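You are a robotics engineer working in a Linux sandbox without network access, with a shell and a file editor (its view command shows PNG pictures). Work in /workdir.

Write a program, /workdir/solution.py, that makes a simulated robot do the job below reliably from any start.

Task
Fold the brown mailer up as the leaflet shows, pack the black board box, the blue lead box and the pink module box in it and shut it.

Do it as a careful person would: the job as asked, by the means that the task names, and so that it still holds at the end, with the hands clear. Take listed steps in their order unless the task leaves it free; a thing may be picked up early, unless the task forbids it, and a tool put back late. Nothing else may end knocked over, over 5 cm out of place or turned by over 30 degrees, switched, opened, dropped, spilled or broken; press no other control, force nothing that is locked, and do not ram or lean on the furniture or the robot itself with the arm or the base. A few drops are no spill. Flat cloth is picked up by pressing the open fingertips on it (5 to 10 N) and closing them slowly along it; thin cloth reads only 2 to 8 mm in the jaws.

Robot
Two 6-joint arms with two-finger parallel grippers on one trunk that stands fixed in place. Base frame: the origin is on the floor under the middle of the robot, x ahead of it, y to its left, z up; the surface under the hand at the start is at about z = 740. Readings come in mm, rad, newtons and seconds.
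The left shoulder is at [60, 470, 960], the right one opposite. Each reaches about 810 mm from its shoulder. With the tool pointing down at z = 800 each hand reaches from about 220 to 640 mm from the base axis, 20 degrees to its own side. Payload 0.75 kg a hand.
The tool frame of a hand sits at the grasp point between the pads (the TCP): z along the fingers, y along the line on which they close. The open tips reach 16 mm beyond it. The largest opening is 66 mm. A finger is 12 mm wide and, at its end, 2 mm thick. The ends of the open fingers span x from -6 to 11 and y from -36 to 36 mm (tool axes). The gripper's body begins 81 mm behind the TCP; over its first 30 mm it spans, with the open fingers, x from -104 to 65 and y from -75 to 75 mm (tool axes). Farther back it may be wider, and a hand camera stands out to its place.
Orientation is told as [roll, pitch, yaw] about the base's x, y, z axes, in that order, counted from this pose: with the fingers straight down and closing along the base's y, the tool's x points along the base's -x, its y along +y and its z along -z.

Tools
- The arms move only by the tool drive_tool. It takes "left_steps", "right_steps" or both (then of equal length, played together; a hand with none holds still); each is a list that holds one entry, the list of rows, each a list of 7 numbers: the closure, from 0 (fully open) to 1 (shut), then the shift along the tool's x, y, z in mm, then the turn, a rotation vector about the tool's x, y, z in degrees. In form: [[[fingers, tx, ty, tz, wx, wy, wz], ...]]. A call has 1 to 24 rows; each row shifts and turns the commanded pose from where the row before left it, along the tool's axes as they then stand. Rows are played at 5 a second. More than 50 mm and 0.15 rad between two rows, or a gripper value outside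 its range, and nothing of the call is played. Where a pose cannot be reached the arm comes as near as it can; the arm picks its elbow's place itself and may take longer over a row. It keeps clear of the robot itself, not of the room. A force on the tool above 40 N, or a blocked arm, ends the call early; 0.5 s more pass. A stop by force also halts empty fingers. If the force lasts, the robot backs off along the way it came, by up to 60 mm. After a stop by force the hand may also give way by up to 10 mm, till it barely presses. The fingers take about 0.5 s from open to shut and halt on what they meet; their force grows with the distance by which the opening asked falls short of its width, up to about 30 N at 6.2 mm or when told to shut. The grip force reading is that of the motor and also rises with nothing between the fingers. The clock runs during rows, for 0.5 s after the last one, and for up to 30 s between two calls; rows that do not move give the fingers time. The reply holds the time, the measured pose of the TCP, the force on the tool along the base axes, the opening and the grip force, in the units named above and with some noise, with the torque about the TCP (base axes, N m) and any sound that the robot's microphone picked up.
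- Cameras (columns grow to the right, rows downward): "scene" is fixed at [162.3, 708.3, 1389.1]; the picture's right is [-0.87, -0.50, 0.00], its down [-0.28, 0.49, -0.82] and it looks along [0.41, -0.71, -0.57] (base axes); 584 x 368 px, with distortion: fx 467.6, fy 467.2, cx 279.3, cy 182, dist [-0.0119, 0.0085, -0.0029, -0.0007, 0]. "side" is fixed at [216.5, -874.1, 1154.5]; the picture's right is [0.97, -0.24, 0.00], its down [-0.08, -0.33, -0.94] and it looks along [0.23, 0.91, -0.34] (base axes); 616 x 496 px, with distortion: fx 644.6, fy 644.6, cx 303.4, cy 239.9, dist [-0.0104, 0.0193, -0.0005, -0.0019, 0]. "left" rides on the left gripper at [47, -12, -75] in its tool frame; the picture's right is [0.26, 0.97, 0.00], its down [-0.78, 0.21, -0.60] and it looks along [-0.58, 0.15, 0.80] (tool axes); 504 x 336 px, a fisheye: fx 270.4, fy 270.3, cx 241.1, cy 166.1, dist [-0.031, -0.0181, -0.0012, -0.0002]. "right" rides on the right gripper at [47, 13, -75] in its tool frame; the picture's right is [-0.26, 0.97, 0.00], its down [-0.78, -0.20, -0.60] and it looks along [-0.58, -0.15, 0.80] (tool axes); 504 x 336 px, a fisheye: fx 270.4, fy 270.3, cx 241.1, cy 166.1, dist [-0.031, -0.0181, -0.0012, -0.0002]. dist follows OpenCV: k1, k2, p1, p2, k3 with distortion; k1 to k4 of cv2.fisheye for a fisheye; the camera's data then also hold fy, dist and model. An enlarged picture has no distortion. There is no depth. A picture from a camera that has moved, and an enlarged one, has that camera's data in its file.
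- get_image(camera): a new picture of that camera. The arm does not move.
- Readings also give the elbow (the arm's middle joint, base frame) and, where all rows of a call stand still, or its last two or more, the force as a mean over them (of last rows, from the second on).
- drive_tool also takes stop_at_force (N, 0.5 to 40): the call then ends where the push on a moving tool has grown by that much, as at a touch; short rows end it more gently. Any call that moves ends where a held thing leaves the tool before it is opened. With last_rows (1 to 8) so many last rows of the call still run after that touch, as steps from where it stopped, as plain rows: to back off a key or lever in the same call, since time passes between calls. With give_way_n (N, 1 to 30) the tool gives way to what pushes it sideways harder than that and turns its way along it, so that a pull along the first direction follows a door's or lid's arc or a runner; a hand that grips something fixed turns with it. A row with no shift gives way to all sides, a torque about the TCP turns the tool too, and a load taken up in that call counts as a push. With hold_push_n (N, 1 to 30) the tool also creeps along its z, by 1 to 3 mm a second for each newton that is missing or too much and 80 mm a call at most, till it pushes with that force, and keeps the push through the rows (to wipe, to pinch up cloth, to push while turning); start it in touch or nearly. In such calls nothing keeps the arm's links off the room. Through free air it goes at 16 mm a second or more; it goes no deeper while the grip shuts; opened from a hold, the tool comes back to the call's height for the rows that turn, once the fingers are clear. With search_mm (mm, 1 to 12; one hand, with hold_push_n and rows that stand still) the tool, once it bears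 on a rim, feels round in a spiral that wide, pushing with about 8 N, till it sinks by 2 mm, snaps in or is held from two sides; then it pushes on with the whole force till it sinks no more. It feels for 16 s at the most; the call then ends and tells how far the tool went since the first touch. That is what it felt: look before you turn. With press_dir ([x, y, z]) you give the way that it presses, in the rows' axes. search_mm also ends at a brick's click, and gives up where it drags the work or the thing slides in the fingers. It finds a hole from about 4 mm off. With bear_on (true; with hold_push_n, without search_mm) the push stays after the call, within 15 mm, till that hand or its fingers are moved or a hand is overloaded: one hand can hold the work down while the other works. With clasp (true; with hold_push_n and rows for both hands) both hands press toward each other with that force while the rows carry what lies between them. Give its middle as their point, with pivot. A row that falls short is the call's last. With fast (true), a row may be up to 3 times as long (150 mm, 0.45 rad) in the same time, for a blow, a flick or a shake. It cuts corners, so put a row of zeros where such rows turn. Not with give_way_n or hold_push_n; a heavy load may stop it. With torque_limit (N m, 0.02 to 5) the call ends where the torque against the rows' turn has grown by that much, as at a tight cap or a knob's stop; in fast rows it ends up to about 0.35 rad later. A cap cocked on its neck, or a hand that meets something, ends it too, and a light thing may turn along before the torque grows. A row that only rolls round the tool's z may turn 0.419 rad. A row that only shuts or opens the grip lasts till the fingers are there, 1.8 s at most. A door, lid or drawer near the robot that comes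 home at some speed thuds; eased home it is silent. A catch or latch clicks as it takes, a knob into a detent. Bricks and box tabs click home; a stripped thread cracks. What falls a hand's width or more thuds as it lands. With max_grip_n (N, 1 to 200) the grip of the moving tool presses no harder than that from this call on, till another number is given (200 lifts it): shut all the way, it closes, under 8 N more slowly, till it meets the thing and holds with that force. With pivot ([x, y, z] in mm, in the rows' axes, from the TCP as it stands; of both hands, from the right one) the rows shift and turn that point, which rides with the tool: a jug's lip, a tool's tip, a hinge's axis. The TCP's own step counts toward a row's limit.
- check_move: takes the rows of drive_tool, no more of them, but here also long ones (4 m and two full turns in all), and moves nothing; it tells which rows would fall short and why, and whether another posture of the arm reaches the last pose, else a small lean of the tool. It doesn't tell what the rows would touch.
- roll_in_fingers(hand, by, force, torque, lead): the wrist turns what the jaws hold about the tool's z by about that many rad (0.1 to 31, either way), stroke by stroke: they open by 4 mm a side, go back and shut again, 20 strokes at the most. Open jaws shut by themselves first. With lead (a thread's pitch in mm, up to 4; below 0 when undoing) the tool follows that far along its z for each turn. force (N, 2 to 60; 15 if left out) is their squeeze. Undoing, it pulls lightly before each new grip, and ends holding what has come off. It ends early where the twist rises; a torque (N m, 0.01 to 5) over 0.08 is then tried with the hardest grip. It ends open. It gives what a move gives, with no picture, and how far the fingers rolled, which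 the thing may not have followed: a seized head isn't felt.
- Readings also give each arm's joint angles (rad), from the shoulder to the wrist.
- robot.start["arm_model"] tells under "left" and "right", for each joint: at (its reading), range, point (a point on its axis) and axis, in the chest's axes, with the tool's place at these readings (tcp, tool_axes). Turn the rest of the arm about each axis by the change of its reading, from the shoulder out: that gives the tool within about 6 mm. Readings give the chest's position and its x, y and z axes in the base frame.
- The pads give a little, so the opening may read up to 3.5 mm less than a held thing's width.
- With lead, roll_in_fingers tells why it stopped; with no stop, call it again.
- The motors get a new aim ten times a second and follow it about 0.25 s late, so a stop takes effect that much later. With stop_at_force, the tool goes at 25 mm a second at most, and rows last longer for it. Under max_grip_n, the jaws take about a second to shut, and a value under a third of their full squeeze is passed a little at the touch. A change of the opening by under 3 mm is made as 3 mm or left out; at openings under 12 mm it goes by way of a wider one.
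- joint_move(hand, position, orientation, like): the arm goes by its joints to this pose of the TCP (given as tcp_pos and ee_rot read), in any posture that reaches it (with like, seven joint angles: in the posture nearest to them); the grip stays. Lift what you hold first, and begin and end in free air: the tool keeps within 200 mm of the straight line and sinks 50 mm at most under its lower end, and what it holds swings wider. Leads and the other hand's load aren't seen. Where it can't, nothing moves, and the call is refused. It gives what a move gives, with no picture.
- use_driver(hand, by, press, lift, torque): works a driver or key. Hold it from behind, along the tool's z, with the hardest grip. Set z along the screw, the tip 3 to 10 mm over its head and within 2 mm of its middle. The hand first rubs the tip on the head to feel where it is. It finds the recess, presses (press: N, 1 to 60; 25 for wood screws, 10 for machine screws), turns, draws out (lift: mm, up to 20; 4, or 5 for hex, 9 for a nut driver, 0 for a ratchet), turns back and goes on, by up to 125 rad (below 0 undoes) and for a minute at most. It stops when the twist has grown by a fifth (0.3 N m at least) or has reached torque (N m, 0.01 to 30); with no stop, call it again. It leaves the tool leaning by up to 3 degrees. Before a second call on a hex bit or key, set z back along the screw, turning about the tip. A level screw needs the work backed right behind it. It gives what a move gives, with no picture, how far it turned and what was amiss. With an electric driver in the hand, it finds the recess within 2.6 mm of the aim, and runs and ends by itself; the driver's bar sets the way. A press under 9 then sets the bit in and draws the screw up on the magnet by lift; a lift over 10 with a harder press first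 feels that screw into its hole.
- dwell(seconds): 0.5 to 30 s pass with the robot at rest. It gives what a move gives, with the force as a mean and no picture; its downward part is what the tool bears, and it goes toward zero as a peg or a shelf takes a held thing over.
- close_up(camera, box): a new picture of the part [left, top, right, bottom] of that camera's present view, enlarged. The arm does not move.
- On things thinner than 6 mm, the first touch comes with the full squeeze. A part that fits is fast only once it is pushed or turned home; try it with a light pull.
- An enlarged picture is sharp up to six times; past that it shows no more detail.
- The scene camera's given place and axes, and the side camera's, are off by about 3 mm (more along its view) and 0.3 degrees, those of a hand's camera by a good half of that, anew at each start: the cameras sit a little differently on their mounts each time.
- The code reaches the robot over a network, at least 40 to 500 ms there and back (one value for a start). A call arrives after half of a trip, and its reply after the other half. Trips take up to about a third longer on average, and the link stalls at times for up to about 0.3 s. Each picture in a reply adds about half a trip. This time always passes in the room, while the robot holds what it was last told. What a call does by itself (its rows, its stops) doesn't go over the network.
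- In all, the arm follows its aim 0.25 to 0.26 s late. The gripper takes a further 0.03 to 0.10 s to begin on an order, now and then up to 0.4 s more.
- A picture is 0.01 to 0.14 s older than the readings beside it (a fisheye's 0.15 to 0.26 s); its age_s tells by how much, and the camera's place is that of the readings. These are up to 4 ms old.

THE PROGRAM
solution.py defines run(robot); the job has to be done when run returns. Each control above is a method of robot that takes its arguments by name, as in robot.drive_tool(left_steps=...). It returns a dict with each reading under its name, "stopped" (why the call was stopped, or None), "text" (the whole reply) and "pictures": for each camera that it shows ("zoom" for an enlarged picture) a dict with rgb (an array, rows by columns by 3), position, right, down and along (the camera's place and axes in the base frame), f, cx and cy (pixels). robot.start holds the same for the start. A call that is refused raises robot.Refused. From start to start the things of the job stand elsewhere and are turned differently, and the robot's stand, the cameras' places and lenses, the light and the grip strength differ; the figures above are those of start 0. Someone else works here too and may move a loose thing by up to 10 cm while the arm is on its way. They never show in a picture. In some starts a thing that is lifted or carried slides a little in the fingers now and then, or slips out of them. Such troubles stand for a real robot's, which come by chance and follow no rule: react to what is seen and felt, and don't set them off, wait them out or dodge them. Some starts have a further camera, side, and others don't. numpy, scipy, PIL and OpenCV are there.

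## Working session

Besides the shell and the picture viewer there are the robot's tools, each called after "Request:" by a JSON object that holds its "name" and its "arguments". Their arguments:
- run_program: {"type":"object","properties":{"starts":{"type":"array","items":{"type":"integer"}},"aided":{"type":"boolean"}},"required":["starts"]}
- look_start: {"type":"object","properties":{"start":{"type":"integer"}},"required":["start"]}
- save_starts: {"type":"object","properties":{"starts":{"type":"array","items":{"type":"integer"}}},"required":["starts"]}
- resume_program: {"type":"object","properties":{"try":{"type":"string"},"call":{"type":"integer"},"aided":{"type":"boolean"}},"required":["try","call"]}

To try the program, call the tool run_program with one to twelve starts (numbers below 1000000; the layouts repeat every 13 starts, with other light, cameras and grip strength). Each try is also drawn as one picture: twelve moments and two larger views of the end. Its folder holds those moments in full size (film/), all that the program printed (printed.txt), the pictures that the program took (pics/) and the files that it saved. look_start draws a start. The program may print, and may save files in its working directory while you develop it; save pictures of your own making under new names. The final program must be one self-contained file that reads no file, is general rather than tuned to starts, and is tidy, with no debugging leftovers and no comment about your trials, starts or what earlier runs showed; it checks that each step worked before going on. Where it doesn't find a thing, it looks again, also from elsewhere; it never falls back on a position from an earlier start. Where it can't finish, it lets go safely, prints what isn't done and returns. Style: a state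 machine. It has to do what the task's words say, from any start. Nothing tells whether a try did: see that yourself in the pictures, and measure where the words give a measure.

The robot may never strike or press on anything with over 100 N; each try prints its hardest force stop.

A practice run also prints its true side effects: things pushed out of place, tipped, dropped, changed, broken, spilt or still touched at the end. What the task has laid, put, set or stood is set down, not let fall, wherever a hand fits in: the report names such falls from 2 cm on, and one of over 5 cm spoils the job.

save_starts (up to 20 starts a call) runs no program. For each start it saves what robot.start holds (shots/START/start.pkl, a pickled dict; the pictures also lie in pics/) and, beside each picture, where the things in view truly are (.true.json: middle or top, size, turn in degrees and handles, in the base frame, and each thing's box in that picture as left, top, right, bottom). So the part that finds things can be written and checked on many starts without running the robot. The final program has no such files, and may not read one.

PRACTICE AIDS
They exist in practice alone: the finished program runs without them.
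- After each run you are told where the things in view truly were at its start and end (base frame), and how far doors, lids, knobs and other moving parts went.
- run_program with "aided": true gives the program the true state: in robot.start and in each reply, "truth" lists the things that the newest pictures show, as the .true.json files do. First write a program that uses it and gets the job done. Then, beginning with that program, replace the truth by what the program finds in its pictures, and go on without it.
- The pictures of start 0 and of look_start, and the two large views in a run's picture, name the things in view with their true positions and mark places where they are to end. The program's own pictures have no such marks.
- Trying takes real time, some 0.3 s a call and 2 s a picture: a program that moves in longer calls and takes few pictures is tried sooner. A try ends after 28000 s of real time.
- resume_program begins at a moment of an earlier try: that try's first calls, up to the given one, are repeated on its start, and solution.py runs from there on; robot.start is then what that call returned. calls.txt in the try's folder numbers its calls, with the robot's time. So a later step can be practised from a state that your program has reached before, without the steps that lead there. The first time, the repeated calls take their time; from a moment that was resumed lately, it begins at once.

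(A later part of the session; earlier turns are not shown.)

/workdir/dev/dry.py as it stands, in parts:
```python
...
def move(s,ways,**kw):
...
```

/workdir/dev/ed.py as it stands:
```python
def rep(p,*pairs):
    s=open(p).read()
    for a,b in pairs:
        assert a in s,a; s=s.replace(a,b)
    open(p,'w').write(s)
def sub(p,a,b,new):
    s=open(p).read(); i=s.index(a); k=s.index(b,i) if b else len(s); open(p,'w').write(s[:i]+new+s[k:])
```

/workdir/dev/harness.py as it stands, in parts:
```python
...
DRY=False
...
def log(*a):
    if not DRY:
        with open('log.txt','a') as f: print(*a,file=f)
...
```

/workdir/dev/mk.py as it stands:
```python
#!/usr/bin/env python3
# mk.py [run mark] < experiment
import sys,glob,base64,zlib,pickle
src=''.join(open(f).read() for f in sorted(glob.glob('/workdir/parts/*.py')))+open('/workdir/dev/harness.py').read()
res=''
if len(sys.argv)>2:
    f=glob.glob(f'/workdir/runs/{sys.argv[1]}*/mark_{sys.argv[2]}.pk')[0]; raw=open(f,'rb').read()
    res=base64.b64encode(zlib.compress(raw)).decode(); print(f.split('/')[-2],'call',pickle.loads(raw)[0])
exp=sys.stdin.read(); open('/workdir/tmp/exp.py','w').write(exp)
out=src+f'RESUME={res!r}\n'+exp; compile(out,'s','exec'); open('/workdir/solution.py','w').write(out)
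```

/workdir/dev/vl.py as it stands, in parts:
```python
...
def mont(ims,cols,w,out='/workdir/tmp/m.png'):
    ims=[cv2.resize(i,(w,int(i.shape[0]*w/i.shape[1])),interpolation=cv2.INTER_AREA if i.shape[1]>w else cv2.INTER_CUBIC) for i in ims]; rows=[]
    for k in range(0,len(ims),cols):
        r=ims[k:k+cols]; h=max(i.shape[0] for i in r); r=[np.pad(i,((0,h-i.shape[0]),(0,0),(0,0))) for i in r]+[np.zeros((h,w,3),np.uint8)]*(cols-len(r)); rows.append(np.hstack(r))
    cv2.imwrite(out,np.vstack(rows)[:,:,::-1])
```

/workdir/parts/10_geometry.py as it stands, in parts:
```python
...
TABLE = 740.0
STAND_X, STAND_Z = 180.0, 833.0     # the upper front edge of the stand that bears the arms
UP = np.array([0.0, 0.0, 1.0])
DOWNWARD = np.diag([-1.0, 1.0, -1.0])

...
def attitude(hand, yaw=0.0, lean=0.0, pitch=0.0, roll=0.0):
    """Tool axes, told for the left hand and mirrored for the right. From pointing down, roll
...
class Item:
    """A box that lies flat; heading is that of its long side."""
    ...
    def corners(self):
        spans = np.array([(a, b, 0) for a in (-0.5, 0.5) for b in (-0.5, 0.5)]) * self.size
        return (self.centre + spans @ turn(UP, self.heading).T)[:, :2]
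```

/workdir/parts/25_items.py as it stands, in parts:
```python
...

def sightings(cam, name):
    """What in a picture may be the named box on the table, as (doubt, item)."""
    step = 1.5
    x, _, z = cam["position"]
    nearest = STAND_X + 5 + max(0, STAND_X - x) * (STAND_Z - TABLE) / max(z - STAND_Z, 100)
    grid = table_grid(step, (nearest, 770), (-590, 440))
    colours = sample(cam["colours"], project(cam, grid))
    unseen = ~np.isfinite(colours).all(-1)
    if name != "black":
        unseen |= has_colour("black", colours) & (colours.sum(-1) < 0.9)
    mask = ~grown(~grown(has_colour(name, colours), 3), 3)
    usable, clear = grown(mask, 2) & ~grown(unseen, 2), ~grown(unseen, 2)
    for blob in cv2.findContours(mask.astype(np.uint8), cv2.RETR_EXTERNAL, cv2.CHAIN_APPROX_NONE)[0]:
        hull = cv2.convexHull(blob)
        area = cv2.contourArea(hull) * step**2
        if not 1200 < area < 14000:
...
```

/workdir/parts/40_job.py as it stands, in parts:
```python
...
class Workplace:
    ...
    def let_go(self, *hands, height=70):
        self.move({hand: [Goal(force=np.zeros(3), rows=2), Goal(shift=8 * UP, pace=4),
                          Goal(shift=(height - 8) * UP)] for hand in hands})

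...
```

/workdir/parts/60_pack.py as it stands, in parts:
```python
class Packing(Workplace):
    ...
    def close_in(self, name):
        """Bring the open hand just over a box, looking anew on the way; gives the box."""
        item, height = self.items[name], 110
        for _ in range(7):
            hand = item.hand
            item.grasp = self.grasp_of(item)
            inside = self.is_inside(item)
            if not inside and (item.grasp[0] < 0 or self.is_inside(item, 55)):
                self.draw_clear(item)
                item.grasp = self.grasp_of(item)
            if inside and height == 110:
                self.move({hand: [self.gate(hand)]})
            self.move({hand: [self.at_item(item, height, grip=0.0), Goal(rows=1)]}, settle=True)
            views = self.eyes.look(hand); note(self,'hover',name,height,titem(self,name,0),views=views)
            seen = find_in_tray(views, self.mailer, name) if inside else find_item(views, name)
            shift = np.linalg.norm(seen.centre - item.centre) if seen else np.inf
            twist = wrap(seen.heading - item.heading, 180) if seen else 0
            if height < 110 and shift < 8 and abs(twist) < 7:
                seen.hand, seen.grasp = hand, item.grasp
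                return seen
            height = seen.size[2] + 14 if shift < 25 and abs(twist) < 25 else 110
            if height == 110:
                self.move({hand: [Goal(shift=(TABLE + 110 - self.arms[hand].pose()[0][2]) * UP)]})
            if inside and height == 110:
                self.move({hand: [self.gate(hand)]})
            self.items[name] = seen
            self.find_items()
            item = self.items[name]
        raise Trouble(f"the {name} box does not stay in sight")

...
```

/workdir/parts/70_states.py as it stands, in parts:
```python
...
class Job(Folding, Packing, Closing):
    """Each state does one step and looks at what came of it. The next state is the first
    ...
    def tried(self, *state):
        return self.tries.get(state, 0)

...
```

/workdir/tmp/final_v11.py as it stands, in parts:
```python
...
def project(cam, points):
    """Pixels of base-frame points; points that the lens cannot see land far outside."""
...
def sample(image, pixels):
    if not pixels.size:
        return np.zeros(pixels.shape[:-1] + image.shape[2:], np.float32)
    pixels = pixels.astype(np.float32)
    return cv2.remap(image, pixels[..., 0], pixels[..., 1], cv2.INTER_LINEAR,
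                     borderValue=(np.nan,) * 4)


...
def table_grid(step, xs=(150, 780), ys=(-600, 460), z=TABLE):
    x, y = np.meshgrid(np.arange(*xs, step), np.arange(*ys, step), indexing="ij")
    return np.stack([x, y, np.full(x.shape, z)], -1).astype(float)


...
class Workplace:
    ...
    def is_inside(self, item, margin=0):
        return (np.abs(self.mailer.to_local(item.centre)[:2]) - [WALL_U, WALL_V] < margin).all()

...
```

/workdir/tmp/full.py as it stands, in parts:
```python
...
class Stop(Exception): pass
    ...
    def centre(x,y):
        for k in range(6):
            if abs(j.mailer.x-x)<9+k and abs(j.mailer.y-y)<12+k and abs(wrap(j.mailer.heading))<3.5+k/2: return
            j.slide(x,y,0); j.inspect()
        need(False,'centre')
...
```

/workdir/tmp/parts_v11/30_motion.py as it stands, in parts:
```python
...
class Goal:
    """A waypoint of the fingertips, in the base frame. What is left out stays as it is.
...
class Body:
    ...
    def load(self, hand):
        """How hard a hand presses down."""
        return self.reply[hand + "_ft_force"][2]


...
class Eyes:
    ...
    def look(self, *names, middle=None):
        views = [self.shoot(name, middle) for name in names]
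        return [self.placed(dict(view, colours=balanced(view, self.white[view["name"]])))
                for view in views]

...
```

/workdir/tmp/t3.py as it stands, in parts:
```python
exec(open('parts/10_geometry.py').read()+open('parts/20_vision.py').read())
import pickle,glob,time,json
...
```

Request:
{"name": "run_program", "arguments": {"starts": [2,3,7,8], "aided": true}}

```text
start 2: the program ran to its end; ended at 161 s after 120 calls; force stops 0; side effects: none; picture: runs/122_start2/film.png
truly, at the start (base frame, mm): brown mailer middle [336.0, -128.0, 741.0], turned -59.0 degrees; black board box middle [342.0, -472.0, 749.0], turned 70.0 degrees; brown mailer inside top [339.0, -126.0, 743.0], turned -59.0 degrees; blue lead box middle [451.0, 279.0, 750.0], turned -8.0 degrees; pink module box middle [538.0, -341.0, 757.0], turned -135.0 degrees; brown mailer left outer wall middle [268.0, -14.0, 741.0], turned to -0.0 degrees (shut 90.0, open 0.0); brown mailer left wall top middle [252.0, 14.0, 741.0], turned to 0.0 degrees (shut 90.0, open 0.0); brown mailer left back ear middle [344.0, 22.0, 741.0], turned to 0.0 degrees (shut 90.0, open 0.0); brown mailer left inner wall middle [235.0, 41.0, 741.0], turned to 0.0 degrees (shut 90.0, open 0.0); brown mailer left front ear middle [200.0, -64.0, 741.0], turned to -0.0 degrees (shut 90.0, open 0.0); brown mailer back wall middle [409.0, -85.0, 741.0], turned to -0.0 degrees (shut 90.0, open 0.0); brown mailer front wall middle [262.0, -172.0, 741.0], turned to 0.0 degrees (shut 90.0, open 0.0); brown mailer left lid wing middle [425.0, 56.0, 741.0], turned to 0.0 degrees (shut 90.0, open 0.0); brown mailer right inner wall middle [436.0, -298.0, 741.0], turned to 0.0 degrees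 (shut 90.0, open 0.0); brown mailer lid middle [481.0, -42.0, 741.0], turned to -0.0 degrees (shut 90.0, open 0.0); brown mailer right front ear middle [327.0, -279.0, 741.0], turned to -0.0 degrees (shut 90.0, open 0.0)
truly, at the end (base frame, mm): brown mailer middle [336.0, -128.0, 741.0], turned -59.0 degrees; black board box middle [226.0, -472.0, 749.0], turned 70.0 degrees; brown mailer inside top [339.0, -126.0, 743.0], turned -59.0 degrees; blue lead box middle [308.0, 331.0, 750.0], turned 1.0 degrees; pink module box middle [527.0, -415.0, 757.0], turned -26.0 degrees; brown mailer front wall middle [262.0, -172.0, 741.0], turned to 0.0 degrees (shut 90.0, open 0.0); brown mailer left inner wall middle [235.0, 41.0, 741.0], turned to 0.0 degrees (shut 90.0, open 0.0); brown mailer left wall top middle [252.0, 14.0, 741.0], turned to 0.0 degrees (shut 90.0, open 0.0); brown mailer left outer wall middle [268.0, -14.0, 741.0], turned to -0.0 degrees (shut 90.0, open 0.0); brown mailer right front ear middle [327.0, -279.0, 741.0], turned to -0.0 degrees (shut 90.0, open 0.0); brown mailer left back ear middle [344.0, 22.0, 741.0], turned to 0.0 degrees (shut 90.0, open 0.0); brown mailer left front ear middle [200.0, -64.0, 741.0], turned to -0.0 degrees (shut 90.0, open 0.0); brown mailer right outer wall middle [403.0, -242.0, 741.0], turned to -0.0 degrees (shut 90.0, open 0.0); brown mailer right wall top middle [419.0, -270.0, 741.0], turned to 0.0 degrees (shut 90.0, open 0.0); brown mailer left lid wing middle [425.0, 56.0, 741.0], turned to 0.0 degrees (shut 90.0, open 0.0); brown mailer back wall middle [409.0, -85.0, 741.0], turned to -0.0 degrees (shut 90.0, open 0.0)
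truly, parts that move: brown mailer left outer wall turns from 90 (shut) to 0 (open) degrees: -0 at the start, -0 to -0 on the way, -0 at the end; brown mailer left wall top turns from 90 (shut) to 0 (open) degrees: 0 at the start, 0 to 0 on the way, 0 at the end; brown mailer left back ear turns from 90 (shut) to 0 (open) degrees: 0 at the start, 0 to 0 on the way, 0 at the end; brown mailer left inner wall turns from 90 (shut) to 0 (open) degrees: 0 at the start, 0 to 0 on the way, 0 at the end; brown mailer left front ear turns from 90 (shut) to 0 (open) degrees: -0 at the start, -0 to -0 on the way, -0 at the end; brown mailer back wall turns from 90 (shut) to 0 (open) degrees: -0 at the start, -0 to -0 on the way, -0 at the end; brown mailer front wall turns from 90 (shut) to 0 (open) degrees: 0 at the start, 0 to 0 on the way, 0 at the end; brown mailer left lid wing turns from 90 (shut) to 0 (open) degrees: 0 at the start, 0 to 0 on the way, 0 at the end
trouble: the arm was stopped: stopped in row 21 (right hand): the held thing left the tool; the commanded pose is now the measured one
search2 search3 .. centre_3301

start 3: the program ran to its end; ended at 178 s after 125 calls; force stops 0; side effects: none; picture: runs/122_start3/film.png
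truly, at the start (base frame, mm): brown mailer middle [319.0, -11.0, 741.0], turned -89.0 degrees; black board box middle [348.0, -380.0, 749.0], turned 141.0 degrees; brown mailer inside top [323.0, -11.0, 743.0], turned -89.0 degrees; blue lead box middle [452.0, 225.0, 750.0], turned -5.0 degrees; pink module box middle [465.0, -290.0, 757.0], turned -82.0 degrees; brown mailer left outer wall middle [318.0, 122.0, 741.0], turned to -0.0 degrees (shut 90.0, open 0.0); brown mailer left wall top middle [318.0, 154.0, 741.0], turned to 0.0 degrees (shut 90.0, open 0.0); brown mailer left back ear middle [402.0, 115.0, 741.0], turned to 0.0 degrees (shut 90.0, open 0.0); brown mailer left inner wall middle [317.0, 186.0, 741.0], turned to 0.0 degrees (shut 90.0, open 0.0); brown mailer left front ear middle [234.0, 113.0, 741.0], turned to -0.0 degrees (shut 90.0, open 0.0); brown mailer back wall middle [405.0, -10.0, 741.0], turned to -0.0 degrees (shut 90.0, open 0.0); brown mailer left lid wing middle [488.0, 104.0, 741.0], turned to 0.0 degrees (shut 90.0, open 0.0); brown mailer front wall middle [234.0, -12.0, 741.0], turned to 0.0 degrees (shut 90.0, open 0.0); brown mailer lid middle [489.0, -9.0, 741.0], turned to -0.0 degrees (shut 90.0, open 0.0); brown mailer right back ear middle [404.0, -135.0, 741.0], turned to 0.0 degrees (shut 90.0, open 0.0); brown mailer right outer wall middle [320.0, -143.0, 741.0], turned to -0.0 degrees (shut 90.0, open 0.0)
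truly, at the end (base frame, mm): brown mailer middle [319.0, -11.0, 741.0], turned -89.0 degrees; black board box middle [317.0, -415.0, 749.0], turned -169.0 degrees; brown mailer inside top [323.0, -11.0, 743.0], turned -89.0 degrees; blue lead box middle [492.0, 336.0, 750.0], turned 12.0 degrees; pink module box middle [470.0, -414.0, 757.0], turned 8.0 degrees; brown mailer right front ear middle [236.0, -137.0, 741.0], turned to -0.0 degrees (shut 90.0, open 0.0); brown mailer left front ear middle [234.0, 113.0, 741.0], turned to -0.0 degrees (shut 90.0, open 0.0); brown mailer right outer wall middle [320.0, -143.0, 741.0], turned to -0.0 degrees (shut 90.0, open 0.0); brown mailer right wall top middle [321.0, -176.0, 741.0], turned to 0.0 degrees (shut 90.0, open 0.0); brown mailer left outer wall middle [318.0, 122.0, 741.0], turned to -0.0 degrees (shut 90.0, open 0.0); brown mailer left wall top middle [318.0, 154.0, 741.0], turned to 0.0 degrees (shut 90.0, open 0.0); brown mailer right inner wall middle [321.0, -208.0, 741.0], turned to 0.0 degrees (shut 90.0, open 0.0); brown mailer left inner wall middle [317.0, 186.0, 741.0], turned to 0.0 degrees (shut 90.0, open 0.0); brown mailer front wall middle [234.0, -12.0, 741.0], turned to 0.0 degrees (shut 90.0, open 0.0); brown mailer right back ear middle [404.0, -135.0, 741.0], turned to 0.0 degrees (shut 90.0, open 0.0); brown mailer left back ear middle [402.0, 115.0, 741.0], turned to 0.0 degrees (shut 90.0, open 0.0)
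truly, parts that move: brown mailer left outer wall turns from 90 (shut) to 0 (open) degrees: -0 at the start, -0 to -0 on the way, -0 at the end; brown mailer left wall top turns from 90 (shut) to 0 (open) degrees: 0 at the start, 0 to 0 on the way, 0 at the end; brown mailer left back ear turns from 90 (shut) to 0 (open) degrees: 0 at the start, 0 to 0 on the way, 0 at the end; brown mailer left inner wall turns from 90 (shut) to 0 (open) degrees: 0 at the start, 0 to 0 on the way, 0 at the end; brown mailer left front ear turns from 90 (shut) to 0 (open) degrees: -0 at the start, -0 to -0 on the way, -0 at the end; brown mailer back wall turns from 90 (shut) to 0 (open) degrees: -0 at the start, -0 to -0 on the way, -0 at the end; brown mailer left lid wing turns from 90 (shut) to 0 (open) degrees: 0 at the start, 0 to 0 on the way, 0 at the end; brown mailer front wall turns from 90 (shut) to 0 (open) degrees: 0 at the start, 0 to 0 on the way, 0 at the end
search2 .. centre_3301

start 7: the program ran to its end; ended at 147 s after 114 calls; force stops 0; side effects: none; picture: runs/122_start7/film.png
truly, at the start (base frame, mm): brown mailer middle [344.0, -89.0, 741.0], turned -66.0 degrees; black board box middle [668.0, -170.0, 749.0], turned -155.0 degrees; brown mailer inside top [347.0, -87.0, 743.0], turned -66.0 degrees; blue lead box middle [407.0, 272.0, 750.0], turned -6.0 degrees; pink module box middle [327.0, -406.0, 757.0], turned 159.0 degrees; brown mailer right inner wall middle [424.0, -268.0, 741.0], turned to 0.0 degrees (shut 90.0, open 0.0); brown mailer right wall top middle [411.0, -239.0, 741.0], turned to 0.0 degrees (shut 90.0, open 0.0); brown mailer right outer wall middle [398.0, -210.0, 741.0], turned to -0.0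 degrees (shut 90.0, open 0.0); brown mailer left back ear middle [370.0, 60.0, 741.0], turned to 0.0 degrees (shut 90.0, open 0.0); brown mailer left wall top middle [276.0, 62.0, 741.0], turned to 0.0 degrees (shut 90.0, open 0.0); brown mailer left outer wall middle [290.0, 32.0, 741.0], turned to -0.0 degrees (shut 90.0, open 0.0); brown mailer left inner wall middle [263.0, 91.0, 741.0], turned to 0.0 degrees (shut 90.0, open 0.0); brown mailer right back ear middle [471.0, -168.0, 741.0], turned to 0.0 degrees (shut 90.0, open 0.0); brown mailer right front ear middle [318.0, -237.0, 741.0], turned to -0.0 degrees (shut 90.0, open 0.0); brown mailer left lid wing middle [453.0, 84.0, 741.0], turned to 0.0 degrees (shut 90.0, open 0.0); brown mailer left front ear middle [216.0, -9.0, 741.0], turned to -0.0 degrees (shut 90.0, open 0.0)
truly, at the end (base frame, mm): brown mailer middle [344.0, -89.0, 741.0], turned -66.0 degrees; black board box middle [550.0, -414.0, 749.0], turned -6.0 degrees; brown mailer inside top [347.0, -87.0, 743.0], turned -66.0 degrees; blue lead box middle [299.0, 333.0, 750.0], turned 1.0 degrees; pink module box middle [266.0, -405.0, 757.0], turned 159.0 degrees; brown mailer left wall top middle [276.0, 62.0, 741.0], turned to 0.0 degrees (shut 90.0, open 0.0); brown mailer left inner wall middle [263.0, 91.0, 741.0], turned to 0.0 degrees (shut 90.0, open 0.0); brown mailer left outer wall middle [290.0, 32.0, 741.0], turned to -0.0 degrees (shut 90.0, open 0.0); brown mailer left front ear middle [216.0, -9.0, 741.0], turned to -0.0 degrees (shut 90.0, open 0.0); brown mailer front wall middle [266.0, -124.0, 741.0], turned to 0.0 degrees (shut 90.0, open 0.0); brown mailer right front ear middle [318.0, -237.0, 741.0], turned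 to -0.0 degrees (shut 90.0, open 0.0); brown mailer left back ear middle [370.0, 60.0, 741.0], turned to 0.0 degrees (shut 90.0, open 0.0); brown mailer right outer wall middle [398.0, -210.0, 741.0], turned to -0.0 degrees (shut 90.0, open 0.0); brown mailer right wall top middle [411.0, -239.0, 741.0], turned to 0.0 degrees (shut 90.0, open 0.0); brown mailer right inner wall middle [424.0, -268.0, 741.0], turned to 0.0 degrees (shut 90.0, open 0.0); brown mailer back wall middle [422.0, -54.0, 741.0], turned to -0.0 degrees (shut 90.0, open 0.0)
truly, parts that move: brown mailer right inner wall turns from 90 (shut) to 0 (open) degrees: 0 at the start, 0 to 0 on the way, 0 at the end; brown mailer right wall top turns from 90 (shut) to 0 (open) degrees: 0 at the start, 0 to 0 on the way, 0 at the end; brown mailer right outer wall turns from 90 (shut) to 0 (open) degrees: -0 at the start, -0 to -0 on the way, -0 at the end; brown mailer left back ear turns from 90 (shut) to 0 (open) degrees: 0 at the start, 0 to 0 on the way, 0 at the end; brown mailer left wall top turns from 90 (shut) to 0 (open) degrees: 0 at the start, 0 to 0 on the way, 0 at the end; brown mailer left outer wall turns from 90 (shut) to 0 (open) degrees: -0 at the start, -0 to -0 on the way, -0 at the end; brown mailer left inner wall turns from 90 (shut) to 0 (open) degrees: 0 at the start, 0 to 0 on the way, 0 at the end; brown mailer right back ear turns from 90 (shut) to 0 (open) degrees: 0 at the start, 0 to 0 on the way, 0 at the end
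search2 .. centre_3301

start 8: the program ran to its end; ended at 445 s after 371 calls; force stops 0; side effects: none; picture: runs/122_start8/film.png
truly, at the start (base frame, mm): brown mailer middle [357.0, -28.0, 741.0], turned -60.0 degrees; black board box middle [362.0, -307.0, 749.0], turned -28.0 degrees; brown mailer inside top [360.0, -26.0, 743.0], turned -60.0 degrees; blue lead box middle [461.0, 249.0, 750.0], turned -11.0 degrees; pink module box middle [526.0, -339.0, 757.0], turned 49.0 degrees; brown mailer left outer wall middle [290.0, 86.0, 741.0], turned to -0.0 degrees (shut 90.0, open 0.0); brown mailer left back ear middle [366.0, 122.0, 741.0], turned to 0.0 degrees (shut 90.0, open 0.0); brown mailer back wall middle [431.0, 15.0, 741.0], turned to -0.0 degrees (shut 90.0, open 0.0); brown mailer right inner wall middle [456.0, -198.0, 741.0], turned to 0.0 degrees (shut 90.0, open 0.0); brown mailer left wall top middle [273.0, 114.0, 741.0], turned to 0.0 degrees (shut 90.0, open 0.0); brown mailer right wall top middle [440.0, -170.0, 741.0], turned to 0.0 degrees (shut 90.0, open 0.0); brown mailer right front ear middle [347.0, -178.0, 741.0], turned to -0.0 degrees (shut 90.0, open 0.0); brown mailer left front ear middle [221.0, 37.0, 741.0], turned to -0.0 degrees (shut 90.0, open 0.0); brown mailer front wall middle [283.0, -71.0, 741.0], turned to 0.0 degrees (shut 90.0, open 0.0); brown mailer left inner wall middle [257.0, 142.0, 741.0], turned to 0.0 degrees (shut 90.0, open 0.0); brown mailer left lid wing middle [446.0, 156.0, 741.0], turned to 0.0 degrees (shut 90.0, open 0.0)
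truly, at the end (base frame, mm): brown mailer middle [357.0, -28.0, 741.0], turned -60.0 degrees; black board box middle [240.0, -308.0, 749.0], turned -28.0 degrees; brown mailer inside top [360.0, -26.0, 743.0], turned -60.0 degrees; blue lead box middle [270.0, 284.0, 750.0], turned -11.0 degrees; pink module box middle [525.0, -421.0, 757.0], turned -174.0 degrees; brown mailer left inner wall middle [257.0, 142.0, 741.0], turned to 0.0 degrees (shut 90.0, open 0.0); brown mailer left wall top middle [273.0, 114.0, 741.0], turned to 0.0 degrees (shut 90.0, open 0.0); brown mailer left outer wall middle [290.0, 86.0, 741.0], turned to -0.0 degrees (shut 90.0, open 0.0); brown mailer right front ear middle [347.0, -178.0, 741.0], turned to -0.0 degrees (shut 90.0, open 0.0); brown mailer left front ear middle [221.0, 37.0, 741.0], turned to -0.0 degrees (shut 90.0, open 0.0); brown mailer front wall middle [283.0, -71.0, 741.0], turned to 0.0 degrees (shut 90.0, open 0.0); brown mailer left back ear middle [366.0, 122.0, 741.0], turned to 0.0 degrees (shut 90.0, open 0.0); brown mailer right outer wall middle [424.0, -142.0, 741.0], turned to -0.0 degrees (shut 90.0, open 0.0); brown mailer right wall top middle [440.0, -170.0, 741.0], turned to 0.0 degrees (shut 90.0, open 0.0); brown mailer right inner wall middle [456.0, -198.0, 741.0], turned to 0.0 degrees (shut 90.0, open 0.0); brown mailer left lid wing middle [446.0, 156.0, 741.0], turned to 0.0 degrees (shut 90.0, open 0.0)
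truly, parts that move: brown mailer left outer wall turns from 90 (shut) to 0 (open) degrees: -0 at the start, -0 to -0 on the way, -0 at the end; brown mailer left back ear turns from 90 (shut) to 0 (open) degrees: 0 at the start, 0 to 0 on the way, 0 at the end; brown mailer back wall turns from 90 (shut) to 0 (open) degrees: -0 at the start, -0 to -0 on the way, -0 at the end; brown mailer right inner wall turns from 90 (shut) to 0 (open) degrees: 0 at the start, 0 to 0 on the way, 0 at the end; brown mailer left wall top turns from 90 (shut) to 0 (open) degrees: 0 at the start, 0 to 0 on the way, 0 at the end; brown mailer right wall top turns from 90 (shut) to 0 (open) degrees: 0 at the start, 0 to 0 on the way, 0 at the end; brown mailer right front ear turns from 90 (shut) to 0 (open) degrees: -0 at the start, -0 to -0 on the way, -0 at the end; brown mailer left front ear turns from 90 (shut) to 0 (open) degrees: -0 at the start, -0 to -0 on the way, -0 at the end
trouble: the black box does not stay in sight
trouble: the black box does not stay in sight
trouble: the black box does not stay in sight
trouble: the black box does not stay in sight
Not done: the step clear black failed. The mailer is not shut and these boxes are not packed: black, blue, pink.
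search2 clear_black2 recover2 clear_black3 recover3 clear_black4 recover4 clear_black5 .. clear_black5
```

```bash
cd /workdir; for s in 2 3 7; do echo == $s; grep -v "lower\|glance\|^survey\|^table" runs/122_start$s/log.txt | sed 's/array//; s/  */ /g' | cut -c1-120 | awk '/DRAGGED/{p=1} p'; done; echo == 8;  grep -v "lower\|glance\|^survey\|^table" runs/122_start8/log.txt | sed 's/array//; s/  */ /g' | cut -c1-120 | awk '/DRAGGED/{p=1} p' | head -50
```

```text
== 2
DRAGGED black [ 222.2 -473. 759. ]
DRAGGED blue [232.4 290. 761. ]
MARK search2 42 t=60
 find black 6.4 (([ 231.8, -475.1, 749.5]), 72, 19.0)
 find blue 2.2 (([229.4, 290.8, 750.5]), -9, 21.0)
 find black 2.7 (([ 229.7, -474.9, 749.5]), 70, 19.0)
MARK clear_pink1 52 t=67
hover pink 110 ('true', [538.0, -341.0, 757.0], -135.0, 0)
 find pink 1.0 (([ 543.9, -340.9, 757. ]), 46, 34.0)
hover pink 48.0 ('true', [538.0, -341.0, 757.0], -135.0, 0)
 find pink 0.9 (([ 544.2, -340.9, 757. ]), 45, 34.0)
 picked r [ 59.8 -286.5 16.8] lag [ 0.4 0.5 -1.2] F [ 0.5 -0.2 2.6] gap 41.3
 ! 71 ['stopped in row 21 (right hand): the held thing left the tool; the commanded pose is now the measured one']
TROUBLE the arm was stopped: stopped in row 21 (right hand): the held thing left the tool; the commanded pose is now the
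MARK recover1 71 t=100
LOOK 83 341 -129 30.9 err 5.4 -1.4 -0.1 |
MARK search3 83 t=113
 find pink 1.6 (([ 534.5, -416.1, 757. ]), -26, 34.0)
MARK clear_blue1 88 t=120
hover blue 110 ('true', [227.0, 291.0, 750.0], -9.0, 0)
 find blue 2.7 (([229.6, 288.9, 750.5]), 172, 21.0)
hover blue 35.0 ('true', [227.0, 291.0, 750.0], -9.0, 0)
 find blue 2.4 (([230.2, 289.8, 750.5]), 172, 21.0)
 picked l [124.6 413.3 4.7] lag [-0.1 0.3 -0.3] F [-0.1 -1.2 1.4] gap 44.9
LOOK 120 341 -129 30.9 err 5.4 -1.4 -0.1 |
MARK centre_3301 120 t=160
real 110.93991470336914
== 3
DRAGGED black [ 217.7 -388.4 759. ]
DRAGGED blue [219.3 290. 761. ]
MARK search2 40 t=58
 find black 2.6 (([ 301.3, -389.7, 749.5]), 139, 19.0)
 find blue 3.3 (([492. , 173.2, 750.5]), 176, 21.0)
MARK clear_black1 45 t=61
hover black 110 ('true', [304.0, -382.0, 749.0], 141.0, 0)
 find black 1.8 (([ 297.2, -386.5, 749.5]), 141, 19.0)
hover black 33.0 ('true', [304.0, -382.0, 749.0], 141.0, 0)
 find black 1.5 (([ 297.3, -386.5, 749.5]), -39, 19.0)
 picked r [ -19.4 -375.6 4.8] lag [-2.4 -1.2 -0.2] F [-1.8 0.1 0.8] gap 49.1
MARK clear_pink1 72 t=98
hover pink 110 ('true', [465.0, -290.0, 757.0], -82.0, 0)
 find pink 1.0 (([ 459. , -296.3, 757. ]), 98, 34.0)
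hover pink 48.0 ('true', [465.0, -290.0, 757.0], -82.0, 0)
 find pink 0.9 (([ 459. , -296.2, 757. ]), 97, 34.0)
 picked r [ 141.7 -287.2 18.6] lag [0.2 0.1 0.6] F [-3. -1.7 0.6] gap 41.3
MARK clear_blue1 90 t=128
hover blue 110 ('true', [493.0, 178.0, 750.0], -4.0, 0)
 find blue 1.0 (([491.9, 171. , 750.5]), 176, 21.0)
hover blue 35.0 ('true', [493.0, 178.0, 750.0], -4.0, 0)
 find blue 0.9 (([491.6, 171.2, 750.5]), -3, 21.0)
 picked l [168.4 184.7 4.9] lag [-2. -1.6 -0.1] F [1.3 0.1 0. ] gap 44.7
LOOK 125 317 -16 0.4 err -2.2 -4.7 -0.6 |
MARK centre_3301 125 t=176
real 113.66119527816772
== 7
DRAGGED pink [ 222.7 -410. 774. ]
DRAGGED blue [238.3 290. 761. ]
MARK search2 43 t=56
 find blue 2.2 (([248.7, 288.8, 750.5]), 173, 21.0)
 find pink 2.4 (([ 267.5, -407.1, 757. ]), 158, 34.0)
MARK clear_blue1 48 t=58
hover blue 110 ('true', [244.0, 289.0, 750.0], -7.0, 0)
 find blue 1.6 (([252.2, 286.4, 750.5]), 172, 21.0)
hover blue 35.0 ('true', [244.0, 289.0, 750.0], -7.0, 0)
 find blue 1.4 (([252.5, 286. , 750.5]), -7, 21.0)
 picked l [ 67.7 379.7 5.3] lag [-1. -2.1 0.3] F [-0.1 -1.7 0.3] gap 44.6
MARK clear_black1 75 t=90
 drawn r [ 178.6 -255.7 22.3] lag [-1.1 -1.3 2.3] F [5.1 1.2 2.3] gap 0.0
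hover black 110 ('true', [609.0, -239.0, 749.0], -155.0, 0)
 find black 1.8 (([ 611.4, -245.2, 749.5]), 24, 19.0)
hover black 33.0 ('true', [609.0, -239.0, 749.0], -155.0, 0)
 find black 0.9 (([ 611.5, -245. , 749.5]), 25, 19.0)
 picked r [ 174.9 -246.5 4.6] lag [ 0. 0.3 -0.4] F [-0. 0.7 2.8] gap 53.4
LOOK 114 348 -93 23.6 err 4.0 -3.5 -0.4 |
MARK centre_3301 114 t=146
real 101.3626983165741
== 8
DRAGGED black [ 234.5 -306. 759. ]
DRAGGED blue [238.1 290. 761. ]
MARK search2 43 t=62
 find black 3.7 (([ 232.5, -309.7, 749.5]), -27, 19.0)
 find blue 2.8 (([266. , 287.2, 750.5]), -10, 21.0)
MARK clear_pink1 48 t=65
hover pink 110 ('true', [526.0, -339.0, 757.0], 49.0, 0)
 find pink 1.4 (([ 522.5, -337.5, 757. ]), 49, 34.0)
hover pink 48.0 ('true', [526.0, -339.0, 757.0], 49.0, 0)
 find pink 1.4 (([ 522.1, -337.8, 757. ]), 49, 34.0)
 picked r [ -17. -355.1 17.7] lag [-1.7 1.5 -0.3] F [ 0.4 -0.3 -0.4] gap 41.4
MARK clear_black1 73 t=107
hover black 110 ('true', [240.0, -308.0, 749.0], -28.0, 0)
 find black 6.9 (([ 235.4, -308.4, 749.5]), 152, 19.0)
 find black 3.6 (([ 232.5, -309.8, 749.5]), 152, 19.0)
hover black 110 ('true', [240.0, -308.0, 749.0], -28.0, 0)
 find black 7.1 (([ 235.1, -308.2, 749.5]), -28, 19.0)
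 find black 3.7 (([ 232.5, -309.7, 749.5]), -27, 19.0)
hover black 110 ('true', [240.0, -308.0, 749.0], -28.0, 0)
 find black 6.7 (([ 233.8, -310.6, 749.5]), 156, 19.0)
 find black 3.7 (([ 232.5, -309.8, 749.5]), 153, 19.0)
hover black 110 ('true', [240.0, -308.0, 749.0], -28.0, 0)
 find black 6.1 (([ 234.6, -307.8, 749.5]), -28, 19.0)
 find black 3.7 (([ 232.5, -309.7, 749.5]), -27, 19.0)
hover black 110 ('true', [240.0, -308.0, 749.0], -28.0, 0)
 find black 10.2 (([ 235.7, -308.4, 749.5]), 152, 19.0)
 find black 3.7 (([ 232.5, -309.8, 749.5]), 153, 19.0)
hover black 110 ('true', [240.0, -308.0, 749.0], -28.0, 0)
 find black 6.6 (([ 233.6, -308. , 749.5]), 152, 19.0)
 find black 3.7 (([ 232.5, -309.8, 749.5]), 153, 19.0)
hover black 110 ('true', [240.0, -308.0, 749.0], -28.0, 0)
 find black 5.6 (([ 234.6, -309.1, 749.5]), 153, 19.0)
 find black 3.7 (([ 232.5, -309.8, 749.5]), 153, 19.0)
TROUBLE the black box does not stay in sight ['do_clear', 'pick', 'close_in']
MARK recover1 143 t=180
LOOK 155 352 -26 30.2 err -5.1 1.6 0.2 |
MARK clear_black2 155 t=194
hover black 110 ('true', [240.0, -308.0, 749.0], -28.0, 0)
 find black 6.3 (([ 233.5, -310. , 749.5]), 157, 19.0)
 find black 3.7 (([ 232.5, -309.8, 749.5]), 153, 19.0)
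hover black 110 ('true', [240.0, -308.0, 749.0], -28.0, 0)
 find black 8.1 (([ 235.2, -308.3, 749.5]), -29, 19.0)
 find black 3.7 (([ 232.5, -309.8, 749.5]), 153, 19.0)
hover black 110 ('true', [240.0, -308.0, 749.0], -28.0, 0)
 find black 8.0 (([ 235.2, -308.2, 749.5]), -28, 19.0)
 find black 3.7 (([ 232.5, -309.8, 749.5]), 153, 19.0)
hover black 110 ('true', [240.0, -308.0, 749.0], -28.0, 0)
 find black 6.6 (([ 234. , -309.3, 749.5]), -26, 19.0)
 find black 3.7 (([ 232.5, -309.7, 749.5]), -27, 19.0)
hover black 110 ('true', [240.0, -308.0, 749.0], -28.0, 0)
```

```bash
cd /workdir; cat dev/vl.py | head -30; ls runs/122_start8/*.pk | head -20 | tr '\n' ' '; ls runs/122_start2/look* | tr '\n' ' '
```

```text
# helpers for saved looks
import sys,glob,pickle,numpy as np,cv2
def load():
    G={'__name__':'s'}; exec(''.join(open(f).read() for f in sorted(glob.glob('/workdir/parts/*.py')))+open('/workdir/dev/harness.py').read()+'\nRESUME=""',G); return G
def look(G,f):
    d=pickle.load(open(f,'rb'))
    for c in d['views']:
        c['rgb']=cv2.imdecode(c['png'],1)
        if 'hid' in c: c['hidden']=np.unpackbits(c['hid']).reshape(c['rgb'].shape[:2])>0
        c['colours']=G['balanced'](c,d['white'][c['name']])
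    return d
def mont(ims,cols,w,out='/workdir/tmp/m.png'):
    ims=[cv2.resize(i,(w,int(i.shape[0]*w/i.shape[1])),interpolation=cv2.INTER_AREA if i.shape[1]>w else cv2.INTER_CUBIC) for i in ims]; rows=[]
    for k in range(0,len(ims),cols):
        r=ims[k:k+cols]; h=max(i.shape[0] for i in r); r=[np.pad(i,((0,h-i.shape[0]),(0,0),(0,0))) for i in r]+[np.zeros((h,w,3),np.uint8)]*(cols-len(r)); rows.append(np.hstack(r))
    cv2.imwrite(out,np.vstack(rows)[:,:,::-1])
runs/122_start8/look0027.pk runs/122_start8/look0032.pk runs/122_start8/look0048.pk runs/122_start8/look0050.pk runs/122_start8/look0054.pk runs/122_start8/look0076.pk runs/122_start8/look0082.pk runs/122_start8/look0086.pk runs/122_start8/look0092.pk runs/122_start8/look0096.pk runs/122_start8/look0102.pk runs/122_start8/look0105.pk runs/122_start8/look0111.pk runs/122_start8/look0116.pk runs/122_start8/look0122.pk runs/122_start8/look0126.pk runs/122_start8/look0132.pk runs/122_start8/look0137.pk runs/122_start8/look0143.pk runs/122_start8/look0155.pk runs/122_start2/look0027.pk runs/122_start2/look0032.pk runs/122_start2/look0047.pk runs/122_start2/look0052.pk runs/122_start2/look0057.pk runs/122_start2/look0061.pk runs/122_start2/look0083.pk runs/122_start2/look0088.pk runs/122_start2/look0091.pk runs/122_start2/look0094.pk runs/122_start2/look0120.pk 
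```

```bash
cd /workdir; cat > tmp/sh.py <<'E'
import sys; sys.path.insert(0,'dev'); from vl import *
G=load(); ims=[]
for f,n in (('8/look0076',0),('8/look0048',1),('2/look0047',1),('2/look0052',1)):
    d=look(G,f'runs/122_start{f}.pk'); c=d['views'][n]; ims.append(c['rgb'])
    g=G['table_grid'](1.5,(185,420),(-590,-180)); col=G['sample'](c['colours'],G['project'](c,g)); v=np.nan_to_num(col)*200
    m=G['has_colour']('black',col); v2=v.copy(); v2[m]=v2[m]*.5+[120,0,0]
    ims.append(np.clip(v2,0,255).astype(np.uint8)[::-1,::-1].copy())
    print(f,np.round(np.nanpercentile(col.mean(-1),75,axis=1)[:70:7],2))
mont(ims,4,380)
E
python3 tmp/sh.py 2>&1 | grep -v Warn
```

```text
  return fnb._ureduce(a,
8/look0076 [0.4 0.5 0.5 0.6 0.7 0.8 0.9 0.9 0.9 0.9]
8/look0048 [nan nan 0.6 0.6 0.6 0.8 0.9 0.9 0.9 0.9]
2/look0047 [nan nan 0.7 0.7 0.7 0.8 0.9 1.  1.  1. ]
2/look0052 [nan nan nan nan nan nan nan nan nan nan]
```

View /workdir/tmp/m.png

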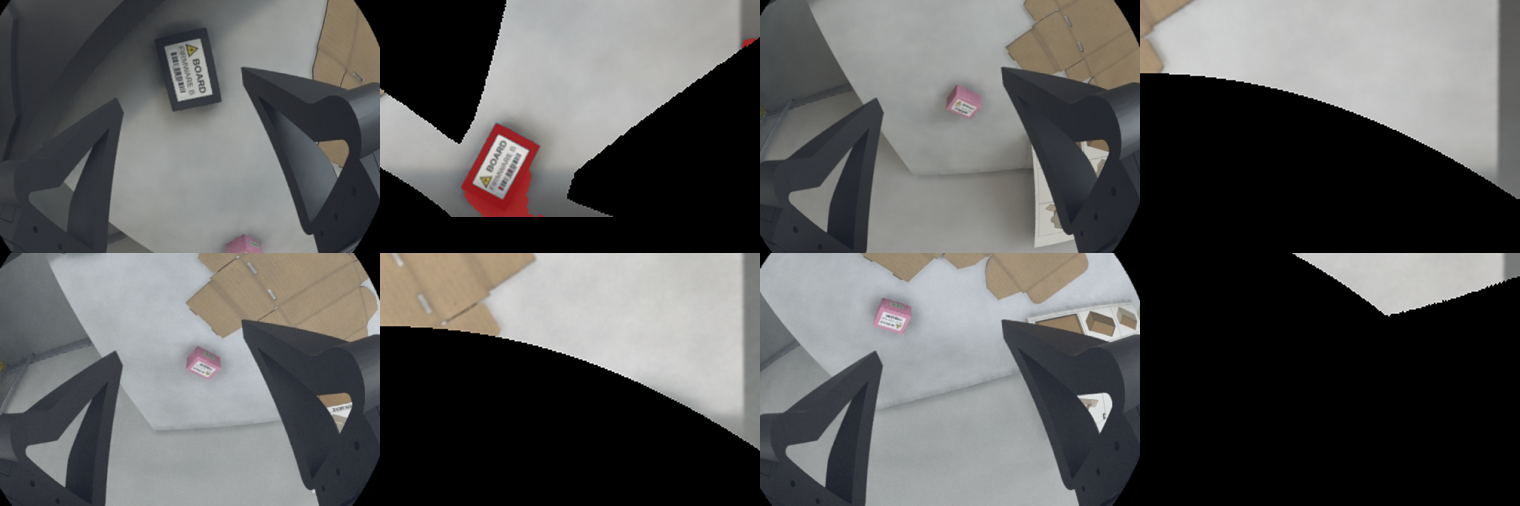

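```bash
cd /workdir; python3 - <<'E'
import sys; sys.path.insert(0,'dev')
from ed import rep,sub
sub('parts/25_items.py','def sightings','    unseen = ~np','''def top_view(cam, step):
    """Points of the table that the robot's stand does not hide from a camera, and their colours,
    brightened where they lie in the stand's shadow."""
    x, _, z = cam["position"]
    nearest = STAND_X + 5 + max(0, STAND_X - x) * (STAND_Z - TABLE) / max(z - STAND_Z, 100)
    grid = table_grid(step, (nearest, 770), (-590, 440))
    colours = sample(cam["colours"], project(cam, grid))
    strip = colours[:round(SHADOW / step)]
    light = np.ma.median(np.ma.masked_invalid(strip.mean(-1)), axis=1).filled(1)
    strip /= np.clip(light / 0.85, 0.4, 1)[:, None, None]
    return grid, colours


def sightings(cam, name):
    """What in a picture may be the named box on the table, as (doubt, item)."""
    step = 1.5
    grid, colours = top_view(cam, step)
''')
rep('parts/10_geometry.py',("bears the arms\n","bears the arms\nSHADOW = 60.0                       # how far its shadow falls on the table\n"))
rep('parts/60_pack.py',("""            if not inside and (item.grasp[0] < 0 or self.is_inside(item, 55)):
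""","""            cramped = item.centre[0] < STAND_X + 85 or self.is_inside(item, 55)
            if not inside and (cramped or item.grasp[0] < 0):
"""))
E
cat > tmp/reg.py <<'E'
import sys; sys.path.insert(0,'dev'); from vl import *
from multiprocessing import Pool
import os
G=load(); O={'__name__':'o'}; exec(open('tmp/final_v11.py').read(),O); G['DRY']=True
def one(f):
    try: d=pickle.load(open(f,'rb'))
    except: return []
    if d['tag'] not in('table','hover') or not d.get('truth'): return []
    d=look(G,f); out=[]
    for n in G['SIZES']:
        t=[t for k,t in d['truth'].items() if k.startswith(n) and 'box' in k]
        if not t: continue
        r=[]
        for H in (O,G):
            S=[(s[0],np.linalg.norm(s[1].centre[:2]-t[0]['centre'][:2])) for c in d['views'] for s in H['sightings'](c,n)]
            r+=[min([a for a,e in S if e<20],default=99),min([a for a,e in S if e>=20],default=99)]
        out.append((f[5:],d['tag'],n,round(t[0]['centre'][0]),*np.round(r,1)))
    return out
fs=[f for p in sys.argv[1:] for f in sorted(glob.glob(f'runs/{p}*/look0[01]*.pk'))]
with Pool(os.cpu_count()) as p: R=[r for o in p.map(one,fs) for r in o]
print(len(R))
for r in R:
    if min(r[4],r[6])<7 and abs(r[4]-r[6])>0.5 or r[7]<6.5 and r[7]<r[5]-0.3: print(*r)
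E
nproc; time python3 tmp/reg.py 122_start2 122_start7 121 122_start8 2>&1 | head -40; ls -d runs/1[01]*/ | while read d; do [ -f $d/look0032.pk ] && echo -n "${d:5} "; done
```

```text
2
138
122_start2/look0047.pk table black 226 5.4 10.3 4.4 10.1
122_start2/look0047.pk table blue 227 2.9 99.0 2.0 7.7
122_start2/look0052.pk table black 226 5.0 99.0 4.4 99.0
122_start2/look0052.pk table blue 227 2.9 99.0 1.9 7.6
122_start2/look0088.pk table black 226 5.5 99.0 99.0 8.6
122_start2/look0088.pk table blue 227 2.9 9.4 1.9 7.4
122_start2/look0091.pk hover blue 227 2.9 99.0 1.5 99.0
122_start2/look0094.pk hover blue 227 2.6 99.0 1.4 99.0
122_start7/look0048.pk table blue 244 4.1 99.0 2.2 99.0
122_start8/look0076.pk hover black 240 4.3 99.0 2.2 99.0
122_start8/look0086.pk hover black 240 4.6 99.0 2.1 99.0
122_start8/look0096.pk hover black 240 3.8 99.0 2.0 99.0
122_start8/look0105.pk hover black 240 4.5 99.0 3.3 99.0
122_start8/look0116.pk hover black 240 5.9 99.0 2.0 99.0
122_start8/look0126.pk hover black 240 4.4 99.0 2.1 99.0
122_start8/look0159.pk hover black 240 3.5 99.0 2.2 99.0
122_start8/look0168.pk hover black 240 4.2 99.0 2.1 99.0
122_start8/look0178.pk hover black 240 4.4 99.0 2.0 99.0
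122_start8/look0188.pk hover black 240 3.9 99.0 2.1 99.0
122_start8/look0198.pk hover black 240 2.8 99.0 2.2 99.0
105_start130/ 105_start134/ 112_start132/ 112_start134/ 
real	0m29.544s
user	0m50.492s
sys	0m6.228s
```

```bash
cd /workdir; python3 tmp/reg.py 105_start130 105_start134 112_start132 112_start134 2>&1 | head -20; cat > tmp/e2.py <<'E'
_fi=Job.do_search
def do_search(s):
    _fi(s)
    if s.tried('search')==1:
        rng=np.random.default_rng(int(s.mailer.x*100))
        near=min((i for i in s.items.values() if i.hand=='right'),key=lambda i:i.centre[0])
        for it in (near,s.items['blue']):
            h=it.hand; P=attitude(h,0,0,-12); r=it.corners()[:,0].max()-it.centre[0]
            top=np.array([it.centre[0]+r+14,it.centre[1],TABLE+9])
            end=np.array([186+2*r+rng.uniform(0,15),it.centre[1],top[2]])
            s.move({h:[Goal(top+100*UP,P if top[0]<430 else attitude(h,0,0,15),grip=0.6),Goal(top)]},settle=True)
            s.move({h:[Goal(end,P,pace=12),Goal(shift=[8,0,0])]})
            s.let_go(h,height=110); s.items[it.name]=None; log('DRAGGED',it.name,end)
        if DRY: s.items.update(blue=Item('blue',210,290,0),**{near.name:Item(near.name,210,-300,0)})
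Job.do_search=do_search
_iw=Job.in_the_way
Job.in_the_way=lambda s:_iw(s) or [i for i in s.items.values() if i.centre[0]<270]
UNTIL='centre'
E
python3 dev/mk.py < tmp/e2.py; for l in 12 8; do python3 dev/dry.py -b -l $l 2>&1 | cut -c1-150 | grep -v jump | sort | uniq | head; done
```

```text
84
 .. centre_3301
dry ok
 .. centre_3301
dry ok
```

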